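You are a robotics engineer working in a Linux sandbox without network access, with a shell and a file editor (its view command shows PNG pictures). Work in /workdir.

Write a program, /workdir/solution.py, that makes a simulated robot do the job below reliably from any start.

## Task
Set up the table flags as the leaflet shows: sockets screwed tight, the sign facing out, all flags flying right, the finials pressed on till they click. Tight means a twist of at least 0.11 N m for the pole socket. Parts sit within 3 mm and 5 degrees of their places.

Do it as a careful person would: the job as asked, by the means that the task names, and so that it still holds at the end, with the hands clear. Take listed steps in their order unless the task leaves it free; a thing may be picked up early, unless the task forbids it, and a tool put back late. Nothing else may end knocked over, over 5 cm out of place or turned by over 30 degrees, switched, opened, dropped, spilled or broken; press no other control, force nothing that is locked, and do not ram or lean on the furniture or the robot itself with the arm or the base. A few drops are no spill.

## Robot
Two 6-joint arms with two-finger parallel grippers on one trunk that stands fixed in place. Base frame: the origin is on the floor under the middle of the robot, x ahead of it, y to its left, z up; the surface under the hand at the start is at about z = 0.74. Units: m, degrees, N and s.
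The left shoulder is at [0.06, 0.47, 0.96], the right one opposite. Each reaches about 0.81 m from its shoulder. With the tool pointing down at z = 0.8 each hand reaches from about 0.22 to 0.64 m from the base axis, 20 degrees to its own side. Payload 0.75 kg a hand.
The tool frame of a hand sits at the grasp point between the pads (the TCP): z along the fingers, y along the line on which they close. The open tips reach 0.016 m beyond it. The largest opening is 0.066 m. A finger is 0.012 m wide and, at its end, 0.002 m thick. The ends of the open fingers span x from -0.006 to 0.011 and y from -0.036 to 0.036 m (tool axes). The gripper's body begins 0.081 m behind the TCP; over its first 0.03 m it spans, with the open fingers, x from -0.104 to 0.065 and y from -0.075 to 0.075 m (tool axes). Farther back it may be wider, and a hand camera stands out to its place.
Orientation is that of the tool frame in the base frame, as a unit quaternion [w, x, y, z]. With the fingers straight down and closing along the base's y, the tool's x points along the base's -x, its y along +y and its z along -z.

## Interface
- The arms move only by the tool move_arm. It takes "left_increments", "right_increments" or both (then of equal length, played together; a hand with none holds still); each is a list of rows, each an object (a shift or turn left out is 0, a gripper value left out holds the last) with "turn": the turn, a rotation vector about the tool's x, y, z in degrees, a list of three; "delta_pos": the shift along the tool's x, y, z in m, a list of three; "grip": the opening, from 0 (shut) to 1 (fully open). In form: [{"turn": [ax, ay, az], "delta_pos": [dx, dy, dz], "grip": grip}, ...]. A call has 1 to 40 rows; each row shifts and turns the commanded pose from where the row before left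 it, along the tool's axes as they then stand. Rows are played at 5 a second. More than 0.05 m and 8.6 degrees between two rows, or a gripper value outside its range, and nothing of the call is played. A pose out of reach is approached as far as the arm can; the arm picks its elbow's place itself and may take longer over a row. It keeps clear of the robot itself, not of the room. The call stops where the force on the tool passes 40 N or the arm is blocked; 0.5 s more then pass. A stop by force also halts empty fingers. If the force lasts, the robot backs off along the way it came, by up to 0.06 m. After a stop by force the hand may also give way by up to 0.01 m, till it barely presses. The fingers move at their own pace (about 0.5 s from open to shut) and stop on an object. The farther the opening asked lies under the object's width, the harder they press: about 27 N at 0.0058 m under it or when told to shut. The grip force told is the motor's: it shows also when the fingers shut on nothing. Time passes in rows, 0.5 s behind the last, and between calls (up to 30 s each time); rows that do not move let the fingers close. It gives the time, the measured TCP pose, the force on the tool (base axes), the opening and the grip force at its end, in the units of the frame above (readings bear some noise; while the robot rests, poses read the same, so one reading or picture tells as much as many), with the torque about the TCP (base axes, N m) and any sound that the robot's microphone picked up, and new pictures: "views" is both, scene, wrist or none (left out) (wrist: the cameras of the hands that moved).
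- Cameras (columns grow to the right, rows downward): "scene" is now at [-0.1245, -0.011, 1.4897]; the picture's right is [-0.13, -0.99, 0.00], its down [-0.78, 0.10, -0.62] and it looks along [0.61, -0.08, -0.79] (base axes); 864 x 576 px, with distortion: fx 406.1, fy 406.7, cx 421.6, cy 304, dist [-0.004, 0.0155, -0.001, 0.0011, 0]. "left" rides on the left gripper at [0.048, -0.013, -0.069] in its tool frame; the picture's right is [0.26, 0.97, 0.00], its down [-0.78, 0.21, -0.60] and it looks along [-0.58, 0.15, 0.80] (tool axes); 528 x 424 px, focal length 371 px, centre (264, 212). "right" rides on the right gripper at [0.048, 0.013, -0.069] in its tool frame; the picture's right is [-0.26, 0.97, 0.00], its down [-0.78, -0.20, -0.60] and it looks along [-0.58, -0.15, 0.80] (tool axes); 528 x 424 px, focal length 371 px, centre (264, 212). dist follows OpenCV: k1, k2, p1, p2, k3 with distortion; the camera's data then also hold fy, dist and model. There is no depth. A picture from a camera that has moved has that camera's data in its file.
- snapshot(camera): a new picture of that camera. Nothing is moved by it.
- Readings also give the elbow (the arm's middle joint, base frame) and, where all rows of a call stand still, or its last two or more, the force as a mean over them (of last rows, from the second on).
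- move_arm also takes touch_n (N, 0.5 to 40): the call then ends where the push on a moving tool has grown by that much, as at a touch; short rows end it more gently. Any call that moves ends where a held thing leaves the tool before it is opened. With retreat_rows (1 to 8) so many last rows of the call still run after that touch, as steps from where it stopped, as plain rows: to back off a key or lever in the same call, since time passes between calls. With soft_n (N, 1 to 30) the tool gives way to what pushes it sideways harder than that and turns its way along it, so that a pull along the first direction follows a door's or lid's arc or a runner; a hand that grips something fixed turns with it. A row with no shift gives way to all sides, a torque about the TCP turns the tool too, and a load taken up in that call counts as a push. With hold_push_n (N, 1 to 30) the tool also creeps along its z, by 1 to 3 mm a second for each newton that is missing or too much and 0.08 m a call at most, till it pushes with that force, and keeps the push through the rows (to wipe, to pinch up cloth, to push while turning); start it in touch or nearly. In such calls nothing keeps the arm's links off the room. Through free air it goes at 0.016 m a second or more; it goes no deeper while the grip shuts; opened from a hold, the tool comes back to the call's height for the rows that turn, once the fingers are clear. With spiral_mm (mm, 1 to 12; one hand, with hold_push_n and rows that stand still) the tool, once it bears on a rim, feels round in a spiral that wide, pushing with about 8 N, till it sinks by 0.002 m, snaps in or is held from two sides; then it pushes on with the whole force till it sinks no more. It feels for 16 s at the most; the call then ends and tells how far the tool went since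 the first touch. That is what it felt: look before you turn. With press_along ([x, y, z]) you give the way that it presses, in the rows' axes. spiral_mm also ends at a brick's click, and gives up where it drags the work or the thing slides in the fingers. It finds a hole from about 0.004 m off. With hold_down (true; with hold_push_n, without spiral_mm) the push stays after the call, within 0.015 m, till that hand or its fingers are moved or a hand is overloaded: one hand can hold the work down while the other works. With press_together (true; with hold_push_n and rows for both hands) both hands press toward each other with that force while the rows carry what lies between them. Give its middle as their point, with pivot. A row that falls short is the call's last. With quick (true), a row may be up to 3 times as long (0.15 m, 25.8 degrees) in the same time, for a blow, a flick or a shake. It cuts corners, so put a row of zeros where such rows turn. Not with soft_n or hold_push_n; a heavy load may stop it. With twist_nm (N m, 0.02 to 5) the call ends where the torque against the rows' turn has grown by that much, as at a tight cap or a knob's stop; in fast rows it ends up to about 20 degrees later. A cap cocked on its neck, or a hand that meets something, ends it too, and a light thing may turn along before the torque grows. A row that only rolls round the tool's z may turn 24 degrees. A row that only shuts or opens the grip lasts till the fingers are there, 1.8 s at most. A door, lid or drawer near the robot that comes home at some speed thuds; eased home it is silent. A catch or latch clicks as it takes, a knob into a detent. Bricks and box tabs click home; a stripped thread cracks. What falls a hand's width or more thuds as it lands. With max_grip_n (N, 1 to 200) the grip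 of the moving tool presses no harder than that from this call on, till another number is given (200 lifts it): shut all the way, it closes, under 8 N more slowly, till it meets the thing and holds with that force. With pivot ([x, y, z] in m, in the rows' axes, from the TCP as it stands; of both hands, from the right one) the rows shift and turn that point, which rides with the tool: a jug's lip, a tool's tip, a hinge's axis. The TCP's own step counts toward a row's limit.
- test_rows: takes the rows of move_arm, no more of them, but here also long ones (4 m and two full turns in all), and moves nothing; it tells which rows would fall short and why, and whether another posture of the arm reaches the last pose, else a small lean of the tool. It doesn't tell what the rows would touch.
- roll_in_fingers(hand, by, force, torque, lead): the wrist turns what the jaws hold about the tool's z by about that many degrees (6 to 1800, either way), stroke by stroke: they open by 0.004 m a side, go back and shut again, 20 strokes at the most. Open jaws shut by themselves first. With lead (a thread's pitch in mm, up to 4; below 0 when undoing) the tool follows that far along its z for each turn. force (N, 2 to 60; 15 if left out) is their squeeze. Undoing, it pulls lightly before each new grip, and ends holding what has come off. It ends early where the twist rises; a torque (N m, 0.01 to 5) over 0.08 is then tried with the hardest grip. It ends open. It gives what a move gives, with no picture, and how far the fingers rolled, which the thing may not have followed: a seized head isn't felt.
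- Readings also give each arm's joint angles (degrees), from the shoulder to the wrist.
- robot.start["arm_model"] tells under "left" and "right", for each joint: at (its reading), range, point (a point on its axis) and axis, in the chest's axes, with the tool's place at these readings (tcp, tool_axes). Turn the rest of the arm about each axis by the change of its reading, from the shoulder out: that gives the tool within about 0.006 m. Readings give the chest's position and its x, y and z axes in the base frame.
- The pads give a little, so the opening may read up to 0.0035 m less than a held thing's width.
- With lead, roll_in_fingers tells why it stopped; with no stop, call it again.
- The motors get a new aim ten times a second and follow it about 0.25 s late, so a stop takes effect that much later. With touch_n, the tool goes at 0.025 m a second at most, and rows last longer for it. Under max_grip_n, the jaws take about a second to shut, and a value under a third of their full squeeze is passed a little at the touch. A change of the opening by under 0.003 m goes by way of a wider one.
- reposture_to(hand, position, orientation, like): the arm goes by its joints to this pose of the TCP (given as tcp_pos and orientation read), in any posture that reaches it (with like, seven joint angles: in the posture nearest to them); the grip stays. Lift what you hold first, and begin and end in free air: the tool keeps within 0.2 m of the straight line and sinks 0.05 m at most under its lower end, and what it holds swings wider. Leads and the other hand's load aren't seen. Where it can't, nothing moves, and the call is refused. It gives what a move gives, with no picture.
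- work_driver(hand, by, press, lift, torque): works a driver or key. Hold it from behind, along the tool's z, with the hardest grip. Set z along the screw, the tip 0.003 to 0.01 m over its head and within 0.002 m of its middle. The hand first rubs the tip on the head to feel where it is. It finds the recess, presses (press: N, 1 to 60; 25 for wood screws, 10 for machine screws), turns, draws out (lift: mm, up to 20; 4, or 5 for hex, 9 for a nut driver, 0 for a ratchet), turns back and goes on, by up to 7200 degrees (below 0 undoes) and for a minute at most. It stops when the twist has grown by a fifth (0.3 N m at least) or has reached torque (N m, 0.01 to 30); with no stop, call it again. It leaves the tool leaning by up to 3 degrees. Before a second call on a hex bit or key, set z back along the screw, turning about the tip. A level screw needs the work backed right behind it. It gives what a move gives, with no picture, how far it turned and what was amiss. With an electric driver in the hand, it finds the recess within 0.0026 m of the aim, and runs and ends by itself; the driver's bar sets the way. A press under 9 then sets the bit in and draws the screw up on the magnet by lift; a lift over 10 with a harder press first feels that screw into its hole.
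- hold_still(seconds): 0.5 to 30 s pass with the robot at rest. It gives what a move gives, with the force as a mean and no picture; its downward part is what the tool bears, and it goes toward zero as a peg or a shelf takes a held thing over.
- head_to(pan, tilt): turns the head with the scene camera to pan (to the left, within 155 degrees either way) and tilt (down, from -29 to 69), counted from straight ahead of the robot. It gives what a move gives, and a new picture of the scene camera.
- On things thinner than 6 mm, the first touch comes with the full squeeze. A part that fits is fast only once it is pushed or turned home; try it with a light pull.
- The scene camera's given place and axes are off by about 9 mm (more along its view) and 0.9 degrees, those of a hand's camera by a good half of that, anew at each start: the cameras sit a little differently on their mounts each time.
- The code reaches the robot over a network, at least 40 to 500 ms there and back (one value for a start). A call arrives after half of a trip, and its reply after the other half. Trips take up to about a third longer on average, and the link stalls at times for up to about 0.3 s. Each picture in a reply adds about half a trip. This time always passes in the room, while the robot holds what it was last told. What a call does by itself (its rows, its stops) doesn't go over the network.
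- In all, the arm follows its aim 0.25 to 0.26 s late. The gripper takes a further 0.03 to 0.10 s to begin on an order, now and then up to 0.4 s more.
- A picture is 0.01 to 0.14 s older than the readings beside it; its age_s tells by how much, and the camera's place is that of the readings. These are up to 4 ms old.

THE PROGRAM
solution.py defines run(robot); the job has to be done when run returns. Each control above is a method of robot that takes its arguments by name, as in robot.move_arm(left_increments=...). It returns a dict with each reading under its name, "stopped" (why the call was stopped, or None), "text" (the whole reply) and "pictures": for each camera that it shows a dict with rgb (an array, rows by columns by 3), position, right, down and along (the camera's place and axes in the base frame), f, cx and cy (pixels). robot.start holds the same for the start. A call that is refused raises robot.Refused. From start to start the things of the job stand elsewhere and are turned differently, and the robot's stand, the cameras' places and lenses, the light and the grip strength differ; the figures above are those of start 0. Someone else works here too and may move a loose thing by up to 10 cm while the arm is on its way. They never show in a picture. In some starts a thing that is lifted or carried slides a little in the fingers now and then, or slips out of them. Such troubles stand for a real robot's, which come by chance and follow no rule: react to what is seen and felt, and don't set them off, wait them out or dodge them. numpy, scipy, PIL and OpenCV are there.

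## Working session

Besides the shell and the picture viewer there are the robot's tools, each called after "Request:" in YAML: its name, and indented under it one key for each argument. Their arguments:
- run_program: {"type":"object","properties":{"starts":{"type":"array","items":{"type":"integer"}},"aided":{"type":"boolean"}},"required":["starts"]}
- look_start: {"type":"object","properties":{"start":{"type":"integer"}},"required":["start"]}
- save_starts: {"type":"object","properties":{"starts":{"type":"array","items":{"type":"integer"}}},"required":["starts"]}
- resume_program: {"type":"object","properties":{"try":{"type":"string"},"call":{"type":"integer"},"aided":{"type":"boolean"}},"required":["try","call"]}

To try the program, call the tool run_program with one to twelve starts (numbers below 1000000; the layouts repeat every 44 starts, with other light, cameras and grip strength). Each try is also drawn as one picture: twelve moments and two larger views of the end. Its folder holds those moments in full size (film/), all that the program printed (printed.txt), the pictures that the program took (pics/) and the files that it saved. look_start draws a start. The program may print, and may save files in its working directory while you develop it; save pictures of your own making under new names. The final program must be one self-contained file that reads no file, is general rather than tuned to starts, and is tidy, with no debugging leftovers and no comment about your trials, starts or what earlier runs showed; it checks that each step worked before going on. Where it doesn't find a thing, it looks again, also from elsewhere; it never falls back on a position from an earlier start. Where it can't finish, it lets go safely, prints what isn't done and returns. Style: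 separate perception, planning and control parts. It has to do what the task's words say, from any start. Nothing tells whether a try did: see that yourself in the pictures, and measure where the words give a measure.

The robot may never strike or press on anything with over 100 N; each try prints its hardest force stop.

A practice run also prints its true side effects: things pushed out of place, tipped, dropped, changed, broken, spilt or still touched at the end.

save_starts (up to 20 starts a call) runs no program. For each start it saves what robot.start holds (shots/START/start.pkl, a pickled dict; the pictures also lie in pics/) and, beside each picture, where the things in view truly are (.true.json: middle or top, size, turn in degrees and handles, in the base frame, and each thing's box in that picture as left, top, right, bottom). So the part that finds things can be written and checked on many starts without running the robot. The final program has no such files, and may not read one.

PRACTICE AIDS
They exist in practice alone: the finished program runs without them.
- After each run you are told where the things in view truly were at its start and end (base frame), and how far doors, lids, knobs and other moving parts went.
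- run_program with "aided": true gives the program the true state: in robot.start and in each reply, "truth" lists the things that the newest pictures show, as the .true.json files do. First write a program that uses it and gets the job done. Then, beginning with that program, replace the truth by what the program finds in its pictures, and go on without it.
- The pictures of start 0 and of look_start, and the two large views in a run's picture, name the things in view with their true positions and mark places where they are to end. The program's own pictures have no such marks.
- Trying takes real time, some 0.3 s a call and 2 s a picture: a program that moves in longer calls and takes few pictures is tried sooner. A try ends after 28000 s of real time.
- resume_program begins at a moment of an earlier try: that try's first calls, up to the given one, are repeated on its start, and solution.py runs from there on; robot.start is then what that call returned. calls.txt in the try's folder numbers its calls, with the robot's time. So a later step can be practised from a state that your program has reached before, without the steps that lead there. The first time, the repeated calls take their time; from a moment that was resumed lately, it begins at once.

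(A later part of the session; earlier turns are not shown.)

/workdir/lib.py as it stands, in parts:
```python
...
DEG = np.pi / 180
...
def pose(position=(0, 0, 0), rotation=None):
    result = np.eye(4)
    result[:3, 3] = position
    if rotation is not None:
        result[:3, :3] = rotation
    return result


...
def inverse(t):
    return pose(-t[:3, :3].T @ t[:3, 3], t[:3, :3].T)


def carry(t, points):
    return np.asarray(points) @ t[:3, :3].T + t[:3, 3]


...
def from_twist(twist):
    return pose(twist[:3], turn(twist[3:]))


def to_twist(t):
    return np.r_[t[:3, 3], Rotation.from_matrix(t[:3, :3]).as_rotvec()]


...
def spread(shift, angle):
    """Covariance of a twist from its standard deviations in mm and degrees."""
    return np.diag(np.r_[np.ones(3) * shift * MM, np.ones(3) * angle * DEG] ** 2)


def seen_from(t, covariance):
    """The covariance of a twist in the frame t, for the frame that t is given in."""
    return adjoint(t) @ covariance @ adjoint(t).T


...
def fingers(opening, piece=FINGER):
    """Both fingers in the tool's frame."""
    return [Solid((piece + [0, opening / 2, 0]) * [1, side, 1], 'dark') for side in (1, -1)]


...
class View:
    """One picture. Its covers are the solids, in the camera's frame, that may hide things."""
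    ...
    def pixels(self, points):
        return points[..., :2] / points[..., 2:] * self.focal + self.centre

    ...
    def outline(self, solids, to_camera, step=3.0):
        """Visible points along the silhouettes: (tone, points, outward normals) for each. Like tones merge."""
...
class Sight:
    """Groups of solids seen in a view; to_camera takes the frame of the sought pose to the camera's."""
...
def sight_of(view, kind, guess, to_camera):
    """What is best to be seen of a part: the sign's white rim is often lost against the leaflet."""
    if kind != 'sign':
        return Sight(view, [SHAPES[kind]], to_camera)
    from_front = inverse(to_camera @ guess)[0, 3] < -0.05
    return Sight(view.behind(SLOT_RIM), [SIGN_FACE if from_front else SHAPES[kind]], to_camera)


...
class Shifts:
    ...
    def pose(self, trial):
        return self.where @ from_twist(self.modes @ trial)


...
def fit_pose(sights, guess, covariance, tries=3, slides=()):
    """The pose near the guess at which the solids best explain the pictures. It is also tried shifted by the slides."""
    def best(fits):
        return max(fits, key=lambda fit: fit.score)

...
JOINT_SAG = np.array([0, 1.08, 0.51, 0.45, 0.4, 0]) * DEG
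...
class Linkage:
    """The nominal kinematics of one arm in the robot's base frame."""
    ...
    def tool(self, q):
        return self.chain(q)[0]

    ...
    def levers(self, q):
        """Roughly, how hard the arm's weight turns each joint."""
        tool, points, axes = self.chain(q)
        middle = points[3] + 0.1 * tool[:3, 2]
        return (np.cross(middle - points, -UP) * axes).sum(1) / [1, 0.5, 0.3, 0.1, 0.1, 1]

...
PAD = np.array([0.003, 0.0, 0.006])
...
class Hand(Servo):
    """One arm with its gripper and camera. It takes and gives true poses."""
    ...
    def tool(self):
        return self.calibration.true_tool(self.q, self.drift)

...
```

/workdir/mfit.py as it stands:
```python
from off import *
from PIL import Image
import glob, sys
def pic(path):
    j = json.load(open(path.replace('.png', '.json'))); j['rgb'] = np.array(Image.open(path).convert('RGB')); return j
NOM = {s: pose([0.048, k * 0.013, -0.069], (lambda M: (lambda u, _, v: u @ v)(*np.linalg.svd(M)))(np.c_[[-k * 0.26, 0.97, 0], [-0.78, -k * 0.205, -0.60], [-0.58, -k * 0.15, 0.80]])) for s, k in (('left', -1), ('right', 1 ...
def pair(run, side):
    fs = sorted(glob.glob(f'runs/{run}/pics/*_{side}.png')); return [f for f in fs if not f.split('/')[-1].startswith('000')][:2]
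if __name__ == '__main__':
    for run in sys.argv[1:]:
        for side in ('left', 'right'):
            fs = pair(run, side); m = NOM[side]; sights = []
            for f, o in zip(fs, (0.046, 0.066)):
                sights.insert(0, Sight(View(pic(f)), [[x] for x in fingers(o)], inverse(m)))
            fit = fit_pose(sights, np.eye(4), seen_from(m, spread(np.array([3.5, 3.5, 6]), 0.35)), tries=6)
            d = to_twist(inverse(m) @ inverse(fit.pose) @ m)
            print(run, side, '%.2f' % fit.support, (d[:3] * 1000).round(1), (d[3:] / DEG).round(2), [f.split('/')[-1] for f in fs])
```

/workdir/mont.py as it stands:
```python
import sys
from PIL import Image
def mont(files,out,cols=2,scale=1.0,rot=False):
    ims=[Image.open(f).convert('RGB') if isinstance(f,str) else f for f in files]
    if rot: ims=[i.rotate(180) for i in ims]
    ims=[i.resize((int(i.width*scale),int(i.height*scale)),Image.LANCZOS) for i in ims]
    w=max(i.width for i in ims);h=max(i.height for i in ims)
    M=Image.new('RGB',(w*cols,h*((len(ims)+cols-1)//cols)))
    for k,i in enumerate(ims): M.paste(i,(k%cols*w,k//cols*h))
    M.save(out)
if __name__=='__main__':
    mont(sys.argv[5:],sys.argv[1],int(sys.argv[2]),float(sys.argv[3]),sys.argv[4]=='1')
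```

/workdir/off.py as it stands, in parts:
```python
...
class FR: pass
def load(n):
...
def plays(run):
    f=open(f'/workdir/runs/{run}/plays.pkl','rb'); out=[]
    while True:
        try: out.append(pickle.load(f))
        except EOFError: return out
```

```bash
cd /workdir && cat > seq.py <<'EOF'
from off import *
import sys
run,a,b=sys.argv[1],int(sys.argv[2]),int(sys.argv[3])
for p in plays(run):
    if not a<=p['call']<=b: continue
    L=Linkage(p['side']); t=lambda q:(L.tool(q)@pose(PAD))[:3,3]*1000
    w=p['want']
    print(p['call'],p['side'][0],len(p['aims']),'at',t(p['q']).round(1),'short',None if w is None else (t(w[0])-t(p['q'])).round(1), None if w is None else ((w[0]-p['q'])/DEG).round(2)[:3],'F',p['force'],'trim',(p['trim'][:,1:3]/DEG).round(2).ravel(),'STOP' if p['stopped'] else '')
EOF
python3 seq.py 035_start90 268 312; grep -n "^stroke\|look" runs/035_start90/dev.txt | sed -n '/c2[6-9][0-9]/,/c33[0-9]/p' | cut -c1-200 | head -20; grep "mount 0" runs/035_start90/dev.txt
```

```text
268 l 34 at [459.8  46.5 801.1] short [ 0.1  0.9 -0.1] [-0.09 -0.41  0.84] F [ 13.7 -13.2   0.2] trim [-0.75  0.34 -0.32  0.9 ] 
270 l 0 at [460.1  46.1 802.5] short None None F [ 6.4 -5.8 -3.1] trim [-0.75  0.34 -0.32  0.9 ] 
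271 l 17 at [460.2  46.1 800.8] short [-0.   1.1 -0.5] [-0.08 -0.68  1.45] F [ 2.  -2.5 -3.5] trim [-0.75  0.34 -0.32  0.9 ] 
272 l 2 at [460.1  46.2 801.3] short [ 0.  1. -1.] [ 0.   -0.48  1.15] F [ 11.2 -10.8  -2.3] trim [-0.86  0.39 -0.38  1.  ] 
273 l 2 at [462.   45.9 802.8] short [-1.9  1.4 -2.6] [ 0.03 -0.16  0.82] F [ 16.3 -15.6  -3.6] trim [-0.96  0.44 -0.43  1.  ] 
274 l 2 at [461.   45.8 802.9] short [-0.9  1.5 -2.6] [-0.01 -0.2   0.9 ] F [ 7.3 -8.1 -2.2] trim [-0.99  0.49 -0.45  1.  ] 
275 l 2 at [461.7  45.2 802.4] short [-1.5  2.1 -2. ] [ 0.   -0.09  0.56] F [ 16.  -15.6  -3.4] trim [-1.    0.54 -0.47  1.  ] 
276 l 0 at [461.8  46.2 802.7] short None None F [-0.4 -0.6 -0.1] trim [-1.    0.59 -0.47  1.  ] 
277 l 7 at [461.2  44.5 802.4] short [-1.3  2.7 -2.2] [-0.15 -0.46  1.34] F [ 15.5 -16.   -0.7] trim [-1.    0.59 -0.47  1.  ] 
279 l 0 at [461.2  44.4 802.9] short None None F [ 15.6 -16.5  -2.7] trim [-1.    0.59 -0.47  1.  ] 
280 l 3 at [460.3  44.4 802.4] short [-0.3  2.8 -2.3] [-0.22 -0.    0.45] F [ 11.3 -12.4  -3.4] trim [-1.    0.59 -0.47  1.  ] 
281 l 0 at [459.9  45.8 802.9] short None None F [ 1.9 -2.9 -4.1] trim [-0.98  0.64 -0.46  1.  ] 
282 l 0 at [460.8  44.8 802.8] short None None F [ 15.9 -17.2  -3.4] trim [-0.98  0.64 -0.46  1.  ] 
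283 l 1 at [460.3  46.8 791.5] short [0.1 0.2 0.2] [-0.07 -0.02  0.01] F [-0.4  0.5  1.5] trim [-0.98  0.64 -0.46  1.  ] 
284 l 0 at [460.4  47.  790.6] short None None F [-1.3  0.   2.8] trim [-0.96  0.63 -0.46  0.98] 
285 l 1 at [460.3  47.5 782.6] short [ 0.  -0.2  1. ] [-0.05 -0.28  0.38] F [-6.1  5.1  5.7] trim [-0.96  0.63 -0.46  0.98] 
286 l 3 at [461.   45.7 783.8] short [-0.6  1.6  0. ] [-0.12 -0.44  0.89] F [ 10.  -10.3  -4.5] trim [-0.99  0.67 -0.54  1.  ] 
287 l 2 at [463.5  46.4 788.8] short [-3.2  1.  -5.2] [ 0.09 -0.14  1.3 ] F [ 0.8 -1.1 -2.7] trim [-1.    0.72 -0.58  1.  ] 
288 l 3 at [462.6  44.8 789.2] short [-2.2  2.6 -5.6] [-0.   -0.19  1.46] F [-13.9  13.1   1.3] trim [-1.    0.77 -0.59  1.  ] 
289 l 3 at [464.2  44.6 789.8] short [-3.9  2.8 -6.1] [-0.   -0.21  1.63] F [ 0.5 -1.2 -2.6] trim [-0.98  0.81 -0.58  1.  ] 
290 l 3 at [464.3  43.4 791.3] short [-4.   4.1 -7.6] [ 0.02 -0.22  1.93] F [ 9.7 -8.7 -3.6] trim [-1.    0.86 -0.6   1.  ] 
291 l 0 at [464.9  44.4 790.9] short None None F [ 3.1 -2.1  1. ] trim [-1.    0.9  -0.62  1.  ] 
292 l 17 at [463.1  41.5 790.4] short [-2.9  5.8 -6.8] [-0.13  0.5   0.32] F [-3.6  2.8 -1.5] trim [-1.    0.9  -0.62  1.  ] 
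294 l 0 at [462.1  43.8 790.5] short None None F [ 1.  -1.1 -1.9] trim [-1.    0.9  -0.62  1.  ] 
295 l 5 at [463.4  46.  786.1] short [-2.9  1.3 -2.4] [ 0.16 -0.33  1.11] F [-1.3  1.3 -4.4] trim [-1.    0.9  -0.62  1.  ] 
296 l 3 at [463.7  45.8 788. ] short [-3.2  1.5 -4.3] [ 0.06 -0.19  1.23] F [-3.6  4.1 -2.7] trim [-1.    0.94 -0.66  1.  ] 
297 l 3 at [464.9  43.8 791.5] short [-4.5  3.5 -7.9] [0.05 0.05 1.45] F [-2.4  3.6  1.1] trim [-1.    0.98 -0.68  1.  ] 
298 l 4 at [463.4  43.1 788.9] short [-2.9  4.3 -5.1] [-0.05 -0.06  1.1 ] F [-3.2  2.3  1. ] trim [-0.98  1.   -0.66  1.  ] 
299 l 3 at [463.8  45.3 787.6] short [-3.3  2.1 -3.8] [ 0.04 -0.13  1.  ] F [ 6.8 -6.3 -3. ] trim [-0.96  1.   -0.65  1.  ] 
300 l 0 at [463.4  45.4 787.8] short None None F [ 1.7 -2.7  0.5] trim [-0.98  1.   -0.66  1.  ] 
301 l 16 at [462.3  43.5 787.4] short [-2.   3.7 -3.9] [-0.04 -0.25  1.26] F [ 14.1 -14.7   0.7] trim [-0.98  1.   -0.66  1.  ] 
303 l 0 at [462.4  43.4 786.8] short None None F [ 15.4 -16.8  -3.4] trim [-0.98  1.   -0.66  1.  ] 
304 l 5 at [463.6  43.  788.3] short [-3.2  4.3 -4.6] [-0.09 -0.31  1.52] F [ 12.7 -14.2  -2.7] trim [-0.98  1.   -0.66  1.  ] 
305 l 3 at [464.3  43.9 788.7] short [-4.   3.5 -5. ] [ 0.04 -0.18  1.33] F [ 11.1 -10.6  -2.8] trim [-1.    1.   -0.69  1.  ] 
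306 l 3 at [462.9  44.9 790. ] short [-2.5  2.5 -6.4] [-0.03  0.02  1.22] F [-2.1  0.5  0.2] trim [-1.   1.  -0.7  1. ] 
307 l 3 at [463.8  43.7 790.7] short [-3.5  3.6 -7.1] [ 0.01 -0.07  1.52] F [0.1 0.5 1.9] trim [-0.98  1.   -0.69  1.  ] 
308 l 4 at [464.2  43.9 791.2] short [-3.9  3.5 -7.6] [0.01 0.06 1.38] F [-8.4  8.2  1.5] trim [-0.96  1.   -0.67  1.  ] 
309 l 0 at [464.7  44.6 791.3] short None None F [-7.6  7.5  1.8] trim [-0.94  1.   -0.66  1.  ] 
310 l 17 at [464.2  44.5 791.3] short [-4.   2.8 -7.8] [ 0.26 -0.06  1.62] F [-11.8  12.   -2.6] trim [-0.94  1.   -0.66  1.  ] STOP
312 l 0 at [464.7  44.2 788.2] short None None F [  9.7 -11.   -0.7] trim [-0.94  1.   -0.66  1.  ] 
129:l look 39 c282 sup 0.73/458 inn [-1.  -0.1  0.2] 0.4
130:l look 40 c284 sup 0.72/468 inn [-0.1 -0.   1. ] 0.1
132:stroke [ 16. -16.] total 1071.9 0.15 False 27.3 [-2.6  5.7 -6.6] 0.12 ('[ 75   0 792] 44 0', (array([61.,  0.]), -90.0))
134:stroke [ 16.  -15.9] total 1103.8 0.15 False 26.2 [-1.9  3.7 -4. ] 0.16 ('[ 75   0 792] 11 0', (array([61.,  0.]), -90.0))
137:stroke [15.9 11.7] total 1108.0 0.15 True 26.2 [-3.7  2.8 -7.8] -0.04 ('[ 75   0 792] 5 0', (array([61.,  0.]), -90.0))
140:stroke [16.   7.6] total 1116.4 0.15 True 26.4 [ 0.8 -0.1  0.6] -0.28 ('[ 75   0 792] -2 0', (array([61.,  0.]), -90.0))
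143:stroke [15.8  6.9] total 1125.3 0.15 True 27.0 [-0.   0.4 -1.7] -0.15 ('[ 75   0 792] -3 0', (array([61.,  0.]), -90.0))
144:l look 41 c330 sup 0.77/390 inn [-0.3 -0.4 -0.5] 0.1
left mount 0.74 [-14.7   3.5  14. ]
right mount 0.75 [3.1 2.8 2.4]
```

```bash
cd /workdir && cat > seq2.py <<'EOF'
from off import *
import sys
run,a,b=sys.argv[1],int(sys.argv[2]),int(sys.argv[3])
for p in plays(run):
    if not a<=p['call']<=b or not len(p['aims']): continue
    print(p['call'],'q0',(p['q0']/DEG).round(2)[[0,1,2,4]],'c0',(p['c0']/DEG).round(2)[[0,1,2,4]],'aim',(p['aims'][-1]/DEG).round(2)[[0,1,2,4]],'q',(p['q']/DEG).round(2)[[0,1,2,4]],'q-aim',((p['q']-p['aims'][-1])/DEG).round(2)[[0,1,2,4]])
EOF
python3 seq2.py 035_start90 255 330
```

```text
255 q0 [45.07 57.2  45.63 76.13] c0 [45.14 54.58 46.04 75.96] aim [45.14 55.65 45.39 75.73] q [45.07 57.14 45.71 75.44] q-aim [-0.07  1.49  0.32 -0.29]
256 q0 [45.07 57.14 45.71 75.44] c0 [45.14 55.65 45.39 75.73] aim [45.14 55.6  45.46 75.95] q [45.05 57.12 45.1  76.48] q-aim [-0.08  1.53 -0.37  0.54]
257 q0 [45.05 57.12 45.1  76.48] c0 [45.14 55.6  45.46 75.95] aim [45.12 55.59 45.9  75.87] q [45.08 57.19 45.59 75.8 ] q-aim [-0.04  1.61 -0.31 -0.07]
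259 q0 [45.09 57.16 45.65 75.97] c0 [45.12 55.59 45.9  75.87] aim [45.99 54.52 46.1  75.76] q [45.72 57.61 44.83 76.62] q-aim [-0.27  3.09 -1.28  0.85]
262 q0 [45.74 57.63 44.76 76.65] c0 [45.99 54.52 46.1  75.76] aim [44.83 54.55 46.16 75.66] q [45.14 57.6  44.81 76.21] q-aim [ 0.31  3.05 -1.35  0.55]
263 q0 [45.14 57.6  44.81 76.21] c0 [44.83 54.55 46.16 75.66] aim [45.18 54.55 46.07 75.77] q [45.13 57.45 45.04 76.37] q-aim [-0.05  2.9  -1.04  0.6 ]
264 q0 [45.13 57.45 45.04 76.37] c0 [45.18 54.55 46.07 75.77] aim [45.17 54.45 46.22 75.66] q [45.13 57.42 45.02 76.46] q-aim [-0.04  2.96 -1.2   0.8 ]
265 q0 [45.13 57.42 45.02 76.46] c0 [45.17 54.45 46.22 75.66] aim [45.17 54.39 46.29 75.61] q [45.13 57.41 44.41 77.  ] q-aim [-0.04  3.02 -1.88  1.39]
266 q0 [45.13 57.41 44.41 77.  ] c0 [45.17 54.39 46.29 75.61] aim [45.17 54.38 46.28 75.65] q [45.16 57.24 45.3  76.13] q-aim [-0.02  2.86 -0.97  0.48]
268 q0 [45.15 57.13 45.51 76.09] c0 [45.17 54.38 46.28 75.65] aim [45.96 54.22 46.62 75.41] q [45.74 57.44 45.   76.48] q-aim [-0.23  3.22 -1.62  1.07]
271 q0 [45.78 57.2  45.22 76.22] c0 [45.96 54.22 46.62 75.41] aim [44.87 55.8  43.65 77.08] q [45.19 59.31 41.42 78.62] q-aim [ 0.32  3.51 -2.24  1.54]
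272 q0 [45.19 59.31 41.42 78.62] c0 [44.87 55.8  43.65 77.08] aim [45.21 55.89 43.37 77.34] q [45.19 59.3  41.35 78.75] q-aim [-0.02  3.42 -2.03  1.41]
273 q0 [45.19 59.3  41.35 78.75] c0 [45.21 55.89 43.37 77.34] aim [45.21 55.79 43.36 77.28] q [45.16 58.99 41.66 78.17] q-aim [-0.05  3.2  -1.7   0.89]
274 q0 [45.16 58.99 41.66 78.17] c0 [45.21 55.79 43.36 77.28] aim [45.18 55.7  43.48 77.15] q [45.17 58.96 41.7  78.32] q-aim [-0.01  3.27 -1.78  1.17]
275 q0 [45.17 58.96 41.7  78.32] c0 [45.18 55.7  43.48 77.15] aim [45.19 55.68 43.48 77.07] q [45.17 58.84 42.04 77.72] q-aim [-0.02  3.16 -1.44  0.64]
277 q0 [45.16 58.76 42.12 77.85] c0 [45.19 55.68 43.48 77.07] aim [45.74 55.72 43.4  77.18] q [45.58 59.25 41.19 78.41] q-aim [-0.16  3.53 -2.22  1.24]
280 q0 [45.59 58.98 41.62 78.04] c0 [45.74 55.72 43.4  77.18] aim [45.   55.82 43.23 77.25] q [45.48 58.9  41.89 77.89] q-aim [ 0.49  3.08 -1.34  0.64]
283 q0 [45.34 58.88 41.86 77.96] c0 [45.   55.82 43.23 77.25] aim [44.91 58.77 43.34 76.42] q [45.32 59.7  42.45 77.04] q-aim [ 0.41  0.93 -0.89  0.62]
285 q0 [45.33 59.78 42.47 76.98] c0 [44.91 58.77 43.34 76.42] aim [44.88 59.36 43.74 75.47] q [45.28 60.55 42.49 76.42] q-aim [ 0.4   1.19 -1.25  0.95]
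286 q0 [45.28 60.55 42.49 76.42] c0 [44.88 59.36 43.74 75.47] aim [44.74 56.97 44.18 75.08] q [45.23 60.48 42.41 76.13] q-aim [ 0.49  3.51 -1.77  1.05]
287 q0 [45.23 60.48 42.41 76.13] c0 [44.74 56.97 44.18 75.08] aim [45.15 57.08 43.95 75.23] q [45.14 60.3  41.77 76.76] q-aim [-0.01  3.22 -2.19  1.53]
288 q0 [45.14 60.3  41.77 76.76] c0 [45.15 57.08 43.95 75.23] aim [45.06 58.25 43.68 75.4 ] q [45.14 60.49 41.34 77.03] q-aim [ 0.09  2.25 -2.35  1.64]
289 q0 [45.14 60.49 41.34 77.03] c0 [45.06 58.25 43.68 75.4 ] aim [45.06 57.22 43.73 75.29] q [45.15 60.49 41.22 76.82] q-aim [ 0.08  3.27 -2.51  1.53]
290 q0 [45.15 60.49 41.22 76.82] c0 [45.06 57.22 43.73 75.29] aim [45.07 57.17 43.78 75.2 ] q [45.13 60.47 40.98 76.89] q-aim [ 0.06  3.3  -2.81  1.69]
292 q0 [45.06 60.45 41.08 76.85] c0 [45.07 57.17 43.78 75.2 ] aim [45.61 57.15 43.81 75.07] q [45.51 59.72 42.62 75.2 ] q-aim [-0.1   2.58 -1.2   0.13]
295 q0 [45.51 59.77 42.49 76.  ] c0 [45.61 57.15 43.81 75.07] aim [44.72 56.97 44.18 74.72] q [44.95 60.37 42.19 76.11] q-aim [ 0.23  3.4  -1.99  1.38]
296 q0 [44.95 60.37 42.19 76.11] c0 [44.72 56.97 44.18 74.72] aim [45.36 57.07 43.99 74.85] q [45.04 60.34 41.87 76.45] q-aim [-0.32  3.27 -2.12  1.6 ]
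297 q0 [45.04 60.34 41.87 76.45] c0 [45.36 57.07 43.99 74.85] aim [45.01 58.24 43.63 75.17] q [44.99 60.29 41.3  76.61] q-aim [-0.02  2.05 -2.33  1.43]
298 q0 [44.99 60.29 41.3  76.61] c0 [45.01 58.24 43.63 75.17] aim [44.97 58.21 43.7  75.15] q [45.04 60.35 41.71 76.19] q-aim [ 0.07  2.14 -1.99  1.04]
299 q0 [45.04 60.35 41.71 76.19] c0 [44.97 58.21 43.7  75.15] aim [45.02 57.13 43.92 74.97] q [45.   60.3  42.04 76.14] q-aim [-0.01  3.17 -1.88  1.17]
301 q0 [45.02 60.25 42.09 76.21] c0 [45.02 57.13 43.92 74.97] aim [45.65 57.18 43.82 75.02] q [45.42 60.49 41.68 76.38] q-aim [-0.23  3.31 -2.14  1.36]
304 q0 [45.42 60.43 41.91 76.09] c0 [45.65 57.18 43.82 75.02] aim [44.79 56.99 44.19 74.7 ] q [45.2  60.36 41.78 76.  ] q-aim [ 0.42  3.37 -2.4   1.3 ]
305 q0 [45.2  60.36 41.78 76.  ] c0 [44.79 56.99 44.19 74.7 ] aim [45.16 57.08 43.95 74.92] q [45.16 60.34 41.74 76.12] q-aim [ 0.    3.26 -2.22  1.2 ]
306 q0 [45.16 60.34 41.74 76.12] c0 [45.16 57.08 43.95 74.92] aim [45.12 58.23 43.62 75.73] q [45.19 60.32 41.51 76.9 ] q-aim [ 0.07  2.09 -2.11  1.17]
307 q0 [45.19 60.32 41.51 76.9 ] c0 [45.12 58.23 43.62 75.73] aim [45.15 58.23 43.65 75.16] q [45.18 60.39 41.25 76.76] q-aim [ 0.03  2.16 -2.4   1.6 ]
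308 q0 [45.18 60.39 41.25 76.76] c0 [45.15 58.23 43.65 75.16] aim [45.14 58.31 43.53 75.29] q [45.17 60.33 41.27 76.75] q-aim [ 0.03  2.02 -2.26  1.46]
310 q0 [45.12 60.35 41.19 76.86] c0 [45.14 58.31 43.53 75.29] aim [45.64 57.22 43.82 75.  ] q [45.11 60.3  41.31 76.82] q-aim [-0.53  3.08 -2.51  1.82]
314 q0 [45.12 60.39 42.39 75.2 ] c0 [45.07 58.29 42.29 75.14] aim [44.77 57.04 44.19 75.09] q [45.09 59.35 44.41 75.18] q-aim [0.32 2.31 0.22 0.09]
315 q0 [45.09 59.35 44.41 75.18] c0 [44.77 57.04 44.19 75.09] aim [45.06 58.84 43.65 74.91] q [45.07 59.73 44.09 75.27] q-aim [0.02 0.89 0.44 0.37]
316 q0 [45.07 59.73 44.09 75.27] c0 [45.06 58.84 43.65 74.91] aim [45.04 58.97 43.41 75.06] q [45.08 59.74 44.1  74.97] q-aim [ 0.05  0.77  0.69 -0.08]
318 q0 [45.08 59.73 44.11 75.09] c0 [45.04 58.97 43.41 75.06] aim [45.64 57.45 43.53 75.13] q [45.19 60.12 43.32 75.81] q-aim [-0.45  2.67 -0.21  0.67]
322 q0 [45.19 60.17 43.2  75.72] c0 [45.14 58.34 43.38 75.25] aim [44.78 57.27 43.9  74.81] q [44.99 59.88 43.38 75.39] q-aim [ 0.22  2.61 -0.53  0.57]
323 q0 [44.99 59.88 43.38 75.39] c0 [44.78 57.27 43.9  74.81] aim [44.99 58.08 43.53 75.43] q [45.01 59.64 43.73 75.5 ] q-aim [0.03 1.56 0.2  0.07]
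325 q0 [44.97 59.62 43.76 75.55] c0 [44.99 58.08 43.53 75.43] aim [45.66 57.54 43.49 75.26] q [45.18 59.72 43.61 75.49] q-aim [-0.48  2.19  0.12  0.23]
329 q0 [45.17 59.71 43.89 74.78] c0 [45.17 57.96 43.95 74.54] aim [45.14 53.89 40.96 80.44] q [45.15 56.72 40.83 81.22] q-aim [ 0.01  2.82 -0.13  0.78]
```

```bash
cd /workdir && cat > desync.py <<'EOF'
from off import *
import glob
R=[]
for d in sorted(glob.glob('runs/035_*')):
    run=d.split('/')[-1]
    names={int(l.split()[0]):l.split()[1] for l in open(d+'/times.txt')}
    P=plays(run); by={p['call']:p for p in P}
    since={'left':[0,0,0.],'right':[0,0,0.]}
    pend=False
    for c in sorted(names):
        if names[c]=='reposture_to':
            # the side: that of the neighbouring plays
            nb=[by[k]['side'] for k in (c-1,c+1) if k in by]
            for s in set(nb[:1]): since[s]=[0,0,0.]
            continue
        if c not in by: continue
        p=by[c]; s=p['side']; L=Linkage(s)
        since[s][0]+=1; since[s][1]+=len(p['aims'])
        if len(p['aims']): since[s][2]+=np.abs(np.diff(np.r_[[p['c0']],p['aims']][:,5])).sum()/DEG
        if p['want'] is None or not p['want'][2] or p['stopped']: continue
        dev=(p['q']-p['aims'][-1]-JOINT_SAG*L.levers(p['q']))/DEG
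        R.append([*since[s],p['q'][2]/DEG,dev[4],dev[2],dev[1]])
R=np.array(R)
for lo,hi in ((20,50),(50,70),(70,170)):
    print('elbow',lo,hi)
    for a,b in ((0,3),(3,8),(8,15),(15,25),(25,40),(40,70),(70,300)):
        m=(R[:,3]>=lo)&(R[:,3]<hi)&(R[:,0]>=a)&(R[:,0]<b)
        if m.sum()>3: print('  calls',a,b,'n',m.sum(),'rows %.0f roll %.0f'%(R[m,1].mean(),R[m,2].mean()),'pitch dev %.2f +- %.2f'%(R[m,4].mean(),R[m,4].std()),'elbow %.2f +- %.2f'%(R[m,5].mean(),R[m,5].std()))
EOF
python3 desync.py; sed -n 1,60p dev/p0_geometry.py | grep -n -A8 "def to_twist\|def from_twist"
```

```text
elbow 20 50
  calls 0 3 n 118 rows 9 roll 25 pitch dev 0.06 +- 0.37 elbow 0.35 +- 0.67
  calls 3 8 n 218 rows 9 roll 27 pitch dev -0.02 +- 0.38 elbow 0.20 +- 0.67
  calls 8 15 n 215 rows 35 roll 171 pitch dev -0.07 +- 0.38 elbow 0.32 +- 0.69
  calls 15 25 n 137 rows 100 roll 628 pitch dev -0.08 +- 0.41 elbow 0.21 +- 0.76
  calls 25 40 n 175 rows 202 roll 1366 pitch dev -0.04 +- 0.54 elbow 0.18 +- 1.06
  calls 40 70 n 195 rows 283 roll 2013 pitch dev 0.05 +- 0.68 elbow -0.03 +- 1.24
  calls 70 300 n 80 rows 365 roll 2811 pitch dev -0.13 +- 0.53 elbow 0.30 +- 1.10
elbow 50 70
  calls 0 3 n 472 rows 8 roll 23 pitch dev 0.05 +- 0.33 elbow 0.30 +- 0.62
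  calls 3 8 n 633 rows 8 roll 12 pitch dev 0.06 +- 0.27 elbow 0.02 +- 0.53
  calls 8 15 n 541 rows 24 roll 58 pitch dev 0.01 +- 0.26 elbow 0.11 +- 0.55
  calls 15 25 n 184 rows 55 roll 196 pitch dev 0.00 +- 0.26 elbow -0.11 +- 0.51
  calls 25 40 n 101 rows 196 roll 1075 pitch dev 0.09 +- 0.39 elbow -0.33 +- 0.72
  calls 40 70 n 142 rows 356 roll 2235 pitch dev 0.18 +- 0.51 elbow -0.22 +- 0.99
  calls 70 300 n 62 rows 413 roll 3438 pitch dev -0.18 +- 0.30 elbow 0.22 +- 0.55
elbow 70 170
  calls 0 3 n 766 rows 10 roll 39 pitch dev 0.11 +- 0.29 elbow 0.10 +- 0.57
  calls 3 8 n 917 rows 11 roll 21 pitch dev 0.02 +- 0.23 elbow -0.05 +- 0.48
  calls 8 15 n 326 rows 26 roll 76 pitch dev -0.02 +- 0.26 elbow -0.02 +- 0.55
  calls 15 25 n 149 rows 71 roll 281 pitch dev -0.06 +- 0.28 elbow -0.19 +- 0.48
  calls 25 40 n 159 rows 143 roll 655 pitch dev 0.03 +- 0.35 elbow -0.38 +- 0.49
  calls 40 70 n 87 rows 315 roll 1996 pitch dev 0.20 +- 0.47 elbow -0.13 +- 0.74
  calls 70 300 n 5 rows 394 roll 3377 pitch dev 0.21 +- 0.21 elbow -0.06 +- 0.55
```

```bash
cd /workdir; python3 - <<'EOF'
import glob, json
fs=sorted(glob.glob('runs/036_start472/pics/*_left.json'),key=lambda f:int(f.split('/')[-1].split('_')[0]))
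for f in fs[-42:]:
    j=json.load(open(f)); print(f.split('/')[-1][:-10], j['position'], j['along'])
EOF
```

```text
958 [0.4206, -0.035, 0.9701] [0.871, -0.49, -0.0338]
996 [0.3124, 0.0628, 0.926] [0.0081, -0.9952, -0.0976]
998 [0.3072, 0.0427, 0.9122] [0.0234, -0.9943, -0.1042]
1003 [0.3059, 0.0278, 0.9009] [0.0271, -0.9943, -0.1026]
1008 [0.488, 0.0961, 1.0098] [0.3536, -0.9302, -0.098]
1011 [0.4879, 0.0959, 1.0094] [0.3538, -0.9301, -0.0985]
1012 [0.4879, 0.0959, 1.0093] [0.3538, -0.9301, -0.0986]
1020 [0.484, 0.0946, 1.0047] [0.3546, -0.9269, -0.1229]
1025 [0.4847, 0.0938, 1.0018] [0.3554, -0.9279, -0.113]
1042 [0.4836, 0.0959, 0.9176] [0.2943, -0.9509, -0.0955]
1045 [0.4763, 0.1302, 0.9435] [0.2865, -0.9532, -0.0968]
1053 [0.2894, 0.2261, 0.858] [0.5331, -0.4001, -0.7455]
1072 [0.3879, -0.0639, 0.9814] [0.6143, -0.7868, -0.0598]
1079 [0.3884, -0.0641, 0.9813] [0.6147, -0.7865, -0.0589]
1082 [0.3887, -0.0641, 0.9811] [0.6148, -0.7864, -0.0587]
1100 [0.2703, 0.2722, 0.8592] [0.3411, -0.5722, -0.7458]
1119 [0.4585, 0.0826, 1.0366] [0.2826, -0.9064, -0.3139]
1122 [0.4586, 0.0823, 1.0367] [0.2826, -0.9067, -0.313]
1125 [0.4587, 0.0822, 1.0367] [0.2824, -0.9069, -0.3124]
1141 [0.2941, 0.3265, 0.8589] [-0.0282, -0.691, -0.7223]
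1144 [0.3336, 0.3359, 0.8314] [-0.3979, -0.8909, -0.219]
1146 [0.3248, 0.3203, 0.8102] [-0.3889, -0.8963, -0.2131]
1156 [0.2251, 0.2351, 0.8568] [0.6896, 0.215, -0.6915]
1160 [0.3408, 0.3477, 0.8124] [-0.4, -0.9157, -0.0392]
1162 [0.3298, 0.3241, 0.7952] [-0.3955, -0.9178, -0.0336]
1172 [0.2285, 0.2343, 0.857] [0.6895, 0.2118, -0.6926]
1176 [0.3677, 0.3217, 0.8293] [-0.6765, -0.7053, -0.2119]
1178 [0.3535, 0.3066, 0.8101] [-0.6717, -0.7108, -0.2088]
1188 [0.2269, 0.2469, 0.8574] [0.7026, 0.0841, -0.7067]
1192 [0.338, 0.3378, 0.8306] [-0.3932, -0.8932, -0.2181]
1194 [0.3285, 0.3172, 0.8095] [-0.3901, -0.8952, -0.2154]
1198 [0.3201, 0.3083, 0.8295] [-0.3968, -0.8907, -0.2218]
1202 [0.4559, 0.0534, 1.0247] [0.819, -0.4596, -0.3433]
1205 [0.4566, 0.0535, 1.0251] [0.8197, -0.4592, -0.3426]
1213 [0.4549, 0.0566, 1.0194] [0.8207, -0.4518, -0.3499]
1218 [0.4551, 0.0573, 1.0141] [0.8203, -0.4529, -0.3494]
1229 [0.4349, 0.0735, 1.0386] [0.8213, -0.453, -0.3468]
1249 [0.4456, 0.0844, 1.0391] [0.7204, -0.6096, -0.3308]
1252 [0.4574, 0.0785, 1.0176] [0.7219, -0.6084, -0.3296]
1273 [0.4293, 0.0586, 1.0387] [0.9064, -0.2953, -0.3022]
1275 [0.4458, 0.0562, 1.0181] [0.9067, -0.2992, -0.2973]
1279 [0.4533, 0.0415, 1.0041] [0.9402, -0.1724, -0.2936]
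```

```bash
cd /workdir && cat > f472.py <<'EOF'
from mfit import *
import cv2
run='036_start472'; side='left'
fs=pair(run,side); m=NOM[side]; sights=[]
for f,o in zip(fs,(0.046,0.066)): sights.insert(0,Sight(View(pic(f)),[[x] for x in fingers(o)],inverse(m)))
fit=fit_pose(sights,np.eye(4),seen_from(m,spread(np.array([3.5,3.5,6]),0.35)),tries=6)
M=inverse(fit.pose)@m
ims=[]
def draw(v,items):
    im=cv2.resize(v.rgb,None,fx=3,fy=3,interpolation=cv2.INTER_CUBIC)
    im=np.clip((im/255.)**0.6*255,0,255).astype(np.uint8)
    for g,T,col in items:
        for _,pts,_ in v.outline(g,T,4):
            for u in v.pixels(pts): cv2.circle(im,(int(u[0]*3+1.5),int(u[1]*3+1.5)),1,col,-1)
    u=v.pixels(carry(inverse(M),PAD)); cv2.drawMarker(im,(int(u[0]*3),int(u[1]*3)),(255,0,0),0,20,2)
    return Image.fromarray(im[::-1,::-1][300:1100,350:1250].copy())
for n,o in ((1146,.036),(1162,.036),(1194,.036),(1198,.0152),(1252,.036),(1279,.0152)):
    v=View(pic(f'runs/{run}/pics/{n}_left.png')); v.covers=[s.at(inverse(M)) for s in fingers(o)]
    R=(v.told@inverse(NOM[side]))[:3,:3].T
    g=pose(PAD+[0,0,0.018*(o>.02)],R)@pose(-BALL*UP)
    f=fit_pose([sight_of(v,'finial',g,inverse(M))],g,seen_from(pose(BALL*UP)@np.eye(4),spread(7,4)),tries=6)
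    print(n,'%.2f'%f.support,f.points,(carry(f.pose,BALL*UP)*1000).round(1))
    c=v.covers; v.covers=[]
    ims.append(draw(v,[([x],inverse(M),(0,255,0)) for x in fingers(o)]+[(SHAPES['finial'],inverse(M)@f.pose,(0,255,255))]))
from mont import mont
mont(ims,'v/a.png',3,0.6)
EOF
python3 f472.py
```

```text
1146 0.92 92 [ 2.9 -3.7 17.8]
1162 0.88 97 [ 3.1 -2.5 17.1]
1194 0.91 93 [ 3.3 -2.7 16.7]
1198 0.79 106 [ 3.6 -0.  -1.9]
1252 0.94 92 [ 5.7 -4.  16.1]
1279 0.88 104 [ 6.  -0.1 -1.1]
```

View /workdir/v/a.png

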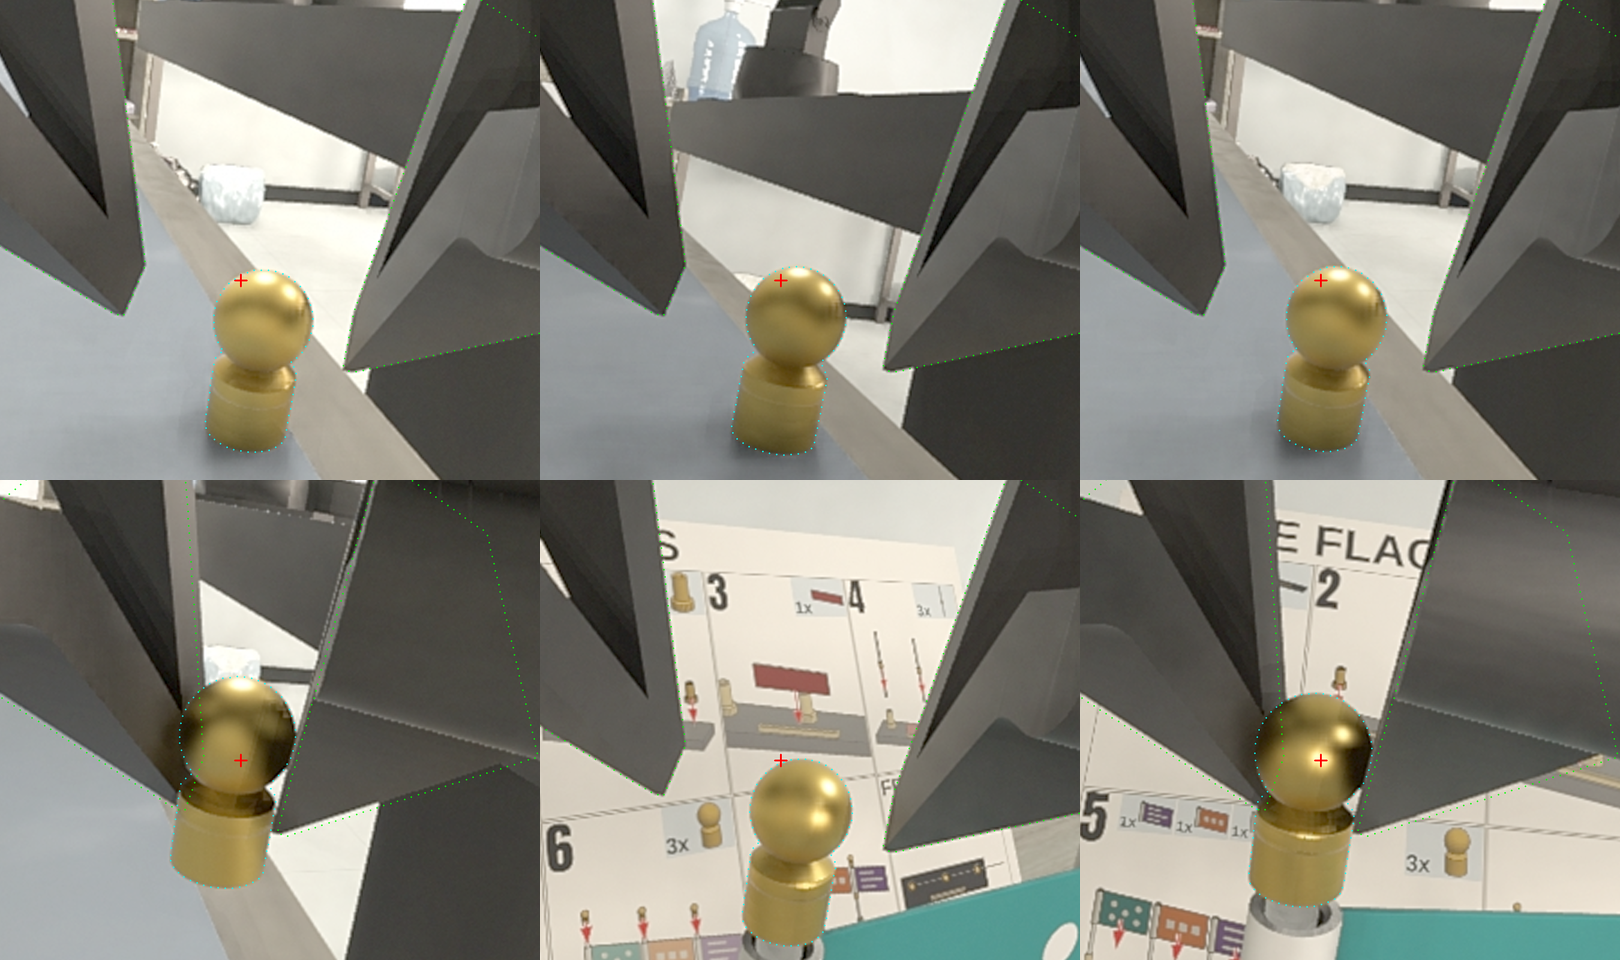

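```bash
cd /workdir && nproc && cat > mstab.py <<'EOF'
from mfit import *
from multiprocessing import Pool
def one(a):
    run,side=a
    rng=np.random.default_rng(0); fs=pair(run,side); V=[View(pic(f)) for f in fs]; out=[]
    for k in range(8):
        m=NOM[side]@from_twist(np.r_[rng.normal(0,.0002,3),rng.normal(0,.15*DEG,3)]); sights=[]
        for v,o in zip(V,(0.046,0.0658)): sights.insert(0,Sight(v,[[x] for x in fingers(o+rng.normal(0,.0002))],inverse(m)))
        fit=fit_pose(sights,np.eye(4),seen_from(m,spread(np.array([3.5,3.5,6]),0.35)),tries=6)
        d=to_twist(inverse(NOM[side])@inverse(fit.pose)@m); out.append(np.r_[d[:3]*1000,fit.support,fit.score])
    return run,side,np.array(out)
if __name__=='__main__':
    runs=sorted(d.split('/')[-1] for p in ('035','036','037') for d in glob.glob(f'runs/{p}_*'))
    with Pool(4) as P:
        for run,side,o in P.imap(one,[(r,s) for r in runs for s in ('left','right')]):
            if np.ptp(o[:,:3],axis=0).max()>2.0: print(run,side,'z',o[:,2].round(1),'sup',o[:,3].round(2),'score',o[:,4].round(0))
EOF
OMP_NUM_THREADS=1 timeout 560 python3 mstab.py
```

```text
2
035_start121 right z [15.9 16.  15.7  5.8 15.6 15.5  5.8  9.9] sup [0.86 0.88 0.88 0.34 0.89 0.89 0.34 0.35] score [288. 295. 294. 118. 297. 295. 119. 123.]
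036_start459 right z [-13.9 -13.7 -14.1 -14.  -14.4 -14.6 -14.2  -7.9] sup [0.63 0.64 0.63 0.63 0.63 0.63 0.63 0.49] score [237. 239. 239. 238. 239. 237. 236. 178.]
```

Request:
save_starts:
  starts: [472]

```text
shots/472: start.pkl, pics/000_scene.true.json, pics/000_right.true.json, pics/000_left.true.json
```

```bash
cd /workdir && grep "mount 0" runs/035_start121/dev.txt; cat > m472.py <<'EOF'
from mfit import *
r = FR(); r.start = pickle.load(open('/workdir/shots/472/start.pkl','rb'))
h = Hand(r,'left',np.eye(4),[]); m=h.mount
print((to_twist(inverse(NOM['left'])@m)*[1e3,1e3,1e3,57,57,57]).round(2), r.start['left_opening'])
V=[View(pic(f)) for f in pair('036_start472','left')]
for o1 in (0.0456,0.0458,0.046,0.0462,0.0464):
  out=[]
  for o2 in (0.0654,0.0656,0.0658,0.066):
    sights=[]
    for v,o in zip(V,(o1,o2)): sights.insert(0,Sight(v,[[x] for x in fingers(o)],inverse(m)))
    fit=fit_pose(sights,np.eye(4),seen_from(m,spread(np.array([3.5,3.5,6]),0.35)),tries=6)
    d=to_twist(inverse(m)@inverse(fit.pose)@m); out.append('%s %.2f'%((d[:3]*1000).round(1),fit.support))
  print(o1,out)
EOF
python3 m472.py
```

```text
left mount 0.74 [ 6.5  7.3 -2.3]
right mount 0.86 [13.6  2.3 -9.9]
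[ 0.95  0.96  7.17  0.12  0.02 -0.05] 0.0662
0.0456 ['[ -1.5   1.6 -14. ] 0.46', '[ -1.6   1.6 -14. ] 0.45', '[ -1.7   1.4 -12.9] 0.46', '[ -1.6   1.5 -13.3] 0.46']
0.0458 ['[ -1.4   1.6 -15. ] 0.49', '[ -1.4   1.6 -14.3] 0.46', '[ -1.5   1.7 -14.3] 0.45', '[ -1.7   1.5 -13.6] 0.45']
0.046 ['[ -1.3   1.6 -15.8] 0.51', '[ -1.5   1.7 -15.8] 0.50', '[ -1.5   1.8 -15.4] 0.48', '[ -1.5   1.8 -15.1] 0.46']
0.0462 ['[ -1.1   1.7 -16. ] 0.53', '[ -1.2   1.7 -16.1] 0.52', '[ -1.4   1.8 -16.1] 0.50', '[ -1.5   1.9 -16.1] 0.49']
0.0464 ['[ -0.9   1.9 -16.3] 0.53', '[ -1.    1.8 -16.4] 0.53', '[ -1.2   1.7 -16.3] 0.52', '[ -2.3  -4.8 -13. ] 0.45']
```

```bash
cd /workdir && cat > mtold.py <<'EOF'
from mfit import *
from multiprocessing import Pool
def one(a):
    n,side=a
    r = FR(); r.start = pickle.load(open(f'/workdir/shots/{n}/start.pkl','rb'))
    h = Hand(r,side,np.eye(4),[]); v=View(r.start['pictures'][side]); best=None
    for dz in (-12,0,12):
        m=h.mount@pose([0,0,dz*MM])
        fit=fit_pose([Sight(v,[[x] for x in fingers(h.opening)],inverse(m))],np.eye(4),seen_from(m,spread(np.array([3.5,3.5,6]),0.35)),tries=6)
        if best is None or fit.score>best[0].score: best=fit,inverse(fit.pose)@m
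    k=[1e3]*3+[57.3]*3
    return np.r_[side=='left',to_twist(inverse(NOM[side])@h.mount)*k,to_twist(inverse(NOM[side])@best[1])*k,best[0].support]
if __name__=='__main__':
    with Pool(2) as P: R=np.array(P.map(one,[(n,s) for n in range(48) for s in ('left','right')]))
    R=R[R[:,-1]>0.6]; print(len(R))
    for l in (0,1):
        Q=R[R[:,0]==l]
        print('told mean',Q[:,1:7].mean(0).round(2),'sd',Q[:,1:7].std(0).round(2))
        print('fit  mean',Q[:,7:13].mean(0).round(2),'sd',Q[:,7:13].std(0).round(2))
        print('diff mean',(Q[:,7:13]-Q[:,1:7]).mean(0).round(2),'sd',(Q[:,7:13]-Q[:,1:7]).std(0).round(2),'max',np.abs(Q[:,7:13]-Q[:,1:7]).max(0).round(1))
EOF
OMP_NUM_THREADS=1 timeout 560 python3 mtold.py
```

```text
96
told mean [-0.32  0.73 -0.49  0.11 -0.04  0.  ] sd [0.68 0.56 0.89 0.05 0.07 0.06]
fit  mean [-0.06  0.1  -0.91  0.08 -0.11  0.01] sd [3.39 3.03 6.67 0.25 0.24 0.26]
diff mean [ 0.25 -0.63 -0.43 -0.03 -0.06  0.01] sd [3.58 2.84 7.04 0.23 0.25 0.26] max [ 6.9  6.4 18.2  0.5  0.6  0.8]
told mean [ 0.33  0.67 -0.59  0.09  0.06  0.01] sd [0.54 0.63 0.46 0.06 0.06 0.05]
fit  mean [-0.26  0.76 -1.72  0.13  0.17 -0.04] sd [2.82 2.85 5.4  0.26 0.22 0.3 ]
diff mean [-0.58  0.09 -1.14  0.04  0.11 -0.05] sd [2.81 3.15 5.42 0.27 0.23 0.3 ] max [ 6.2  8.8 16.3  0.6  0.5  0.7]
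```

Request:
save_starts:
  starts: [441,457,459,460,462,465,468,470,474,476,479,880,883,885,887,889,891,893,904,121]

```text
shots/441: start.pkl, pics/000_scene.true.json, pics/000_right.true.json, pics/000_left.true.json
shots/457: start.pkl, pics/000_scene.true.json, pics/000_right.true.json, pics/000_left.true.json
shots/459: start.pkl, pics/000_scene.true.json, pics/000_right.true.json, pics/000_left.true.json
shots/460: start.pkl, pics/000_scene.true.json, pics/000_right.true.json, pics/000_left.true.json
shots/462: start.pkl, pics/000_scene.true.json, pics/000_right.true.json, pics/000_left.true.json
shots/465: start.pkl, pics/000_scene.true.json, pics/000_right.true.json, pics/000_left.true.json
shots/468: start.pkl, pics/000_scene.true.json, pics/000_right.true.json, pics/000_left.true.json
shots/470: start.pkl, pics/000_scene.true.json, pics/000_right.true.json, pics/000_left.true.json
shots/474: start.pkl, pics/000_scene.true.json, pics/000_right.true.json, pics/000_left.true.json
shots/476: start.pkl, pics/000_scene.true.json, pics/000_right.true.json, pics/000_left.true.json
shots/479: start.pkl, pics/000_scene.true.json, pics/000_right.true.json, pics/000_left.true.json
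shots/880: start.pkl, pics/000_scene.true.json, pics/000_right.true.json, pics/000_left.true.json
shots/883: start.pkl, pics/000_scene.true.json, pics/000_right.true.json, pics/000_left.true.json
shots/885: start.pkl, pics/000_scene.true.json, pics/000_right.true.json, pics/000_left.true.json
shots/887: start.pkl, pics/000_scene.true.json, pics/000_right.true.json, pics/000_left.true.json
shots/889: start.pkl, pics/000_scene.true.json, pics/000_right.true.json, pics/000_left.true.json
shots/891: start.pkl, pics/000_scene.true.json, pics/000_right.true.json, pics/000_left.true.json
shots/893: start.pkl, pics/000_scene.true.json, pics/000_right.true.json, pics/000_left.true.json
shots/904: start.pkl, pics/000_scene.true.json, pics/000_right.true.json, pics/000_left.true.json
shots/121: start.pkl, pics/000_scene.true.json, pics/000_right.true.json, pics/000_left.true.json
```

```bash
cd /workdir && python3 - <<'EOF'
from mfit import *
for n in [0,1,44,45,46,47,121,441,457,459,460,462,465,468,470,472,474,476,479,880,883,885,887,889,891,893,904]:
    r = FR(); r.start = pickle.load(open(f'/workdir/shots/{n}/start.pkl','rb'))
    print(n,*[(to_twist(inverse(NOM[s])@Hand(r,s,np.eye(4),[]).mount)[:3]*1e3).round(1) for s in ('left','right')], r.start['pictures']['left']['f'], r.start['pictures']['left']['age_s'])
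EOF
```

```text
0 [-0.3  0.9 -0.2] [-0.5  1.2 -0.5] 371.0 0.115
1 [-0.2  1.8 -0.1] [0.6 1.6 4.2] 371.0 0.09
44 [ 1.2  0.9 -0.3] [ 0.3  0.3 -1. ] 371.0 0.048
45 [ 0.8  0.9 -0.4] [-0.2  0.  -1.2] 371.0 0.033
46 [-0.2  0.6 -0.7] [-0.7  1.4 -0.2] 371.0 0.118
47 [ 0.4 -0.1 -1.1] [-1.2  0.7 -0.9] 371.0 0.046
121 [ 0.9  0.8 -0.4] [-0.   0.2 -1. ] 371.0 0.026
441 [ 0.8  1.  -0.4] [ 0.7  0.3 -0.7] 371.0 0.036
457 [ 0.8 -2.7 -0.4] [ 0.3  0.2 -0.7] 371.0 0.054
459 [ 0.7  1.  -0.4] [0.7 0.4 1.2] 371.0 0.046
460 [ 0.6  1.2 -0.5] [ 0.3  0.5 -0.9] 371.0 0.089
462 [ 0.6  0.7 -0.2] [-0.5  0.2 -0.9] 371.0 0.033
465 [ 0.9  0.6 -1. ] [-0.8 -0.2 -1.4] 371.0 0.034
468 [-0.3  1.2 -0.3] [ 0.1  1.3 -0.3] 371.0 0.119
470 [-0.3  1.3 -0.3] [0.1 1.6 0.1] 371.0 0.046
472 [1.  1.  7.2] [ 0.3 -0.1 -1. ] 371.0 0.034
474 [-0.9  0.7 -0.9] [-0.6  2.1  0.1] 371.0 0.035
476 [ 0.5  0.9 -0.3] [ 0.9  0.8 -0.3] 371.0 0.024
479 [ 0.8  0.4 -0.9] [-0.8  0.  -0.9] 371.0 0.021
880 [-0.2  0.7 -0.8] [-0.9  1.1 -0.6] 371.0 0.05
883 [ 0.8  0.1 -0.6] [-0.6  0.4 -1.1] 371.0 0.035
885 [-0.1  0.3 -1.1] [-1.3  0.7 -0.4] 371.0 0.126
887 [-0.2  0.8 -1. ] [-0.8  1.4 -0. ] 371.0 0.105
889 [-0.1  1.  -0.3] [0.2 1.4 0.1] 371.0 0.042
891 [ 0.2  1.3 -0.2] [ 0.8  0.7 -0.8] 371.0 0.045
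893 [ 1.4  0.7 -0.6] [-0.6  0.2 -1.2] 371.0 0.022
904 [ 0.   0.9 -0.4] [-0.4  1.3 -0. ] 371.0 0.107
```

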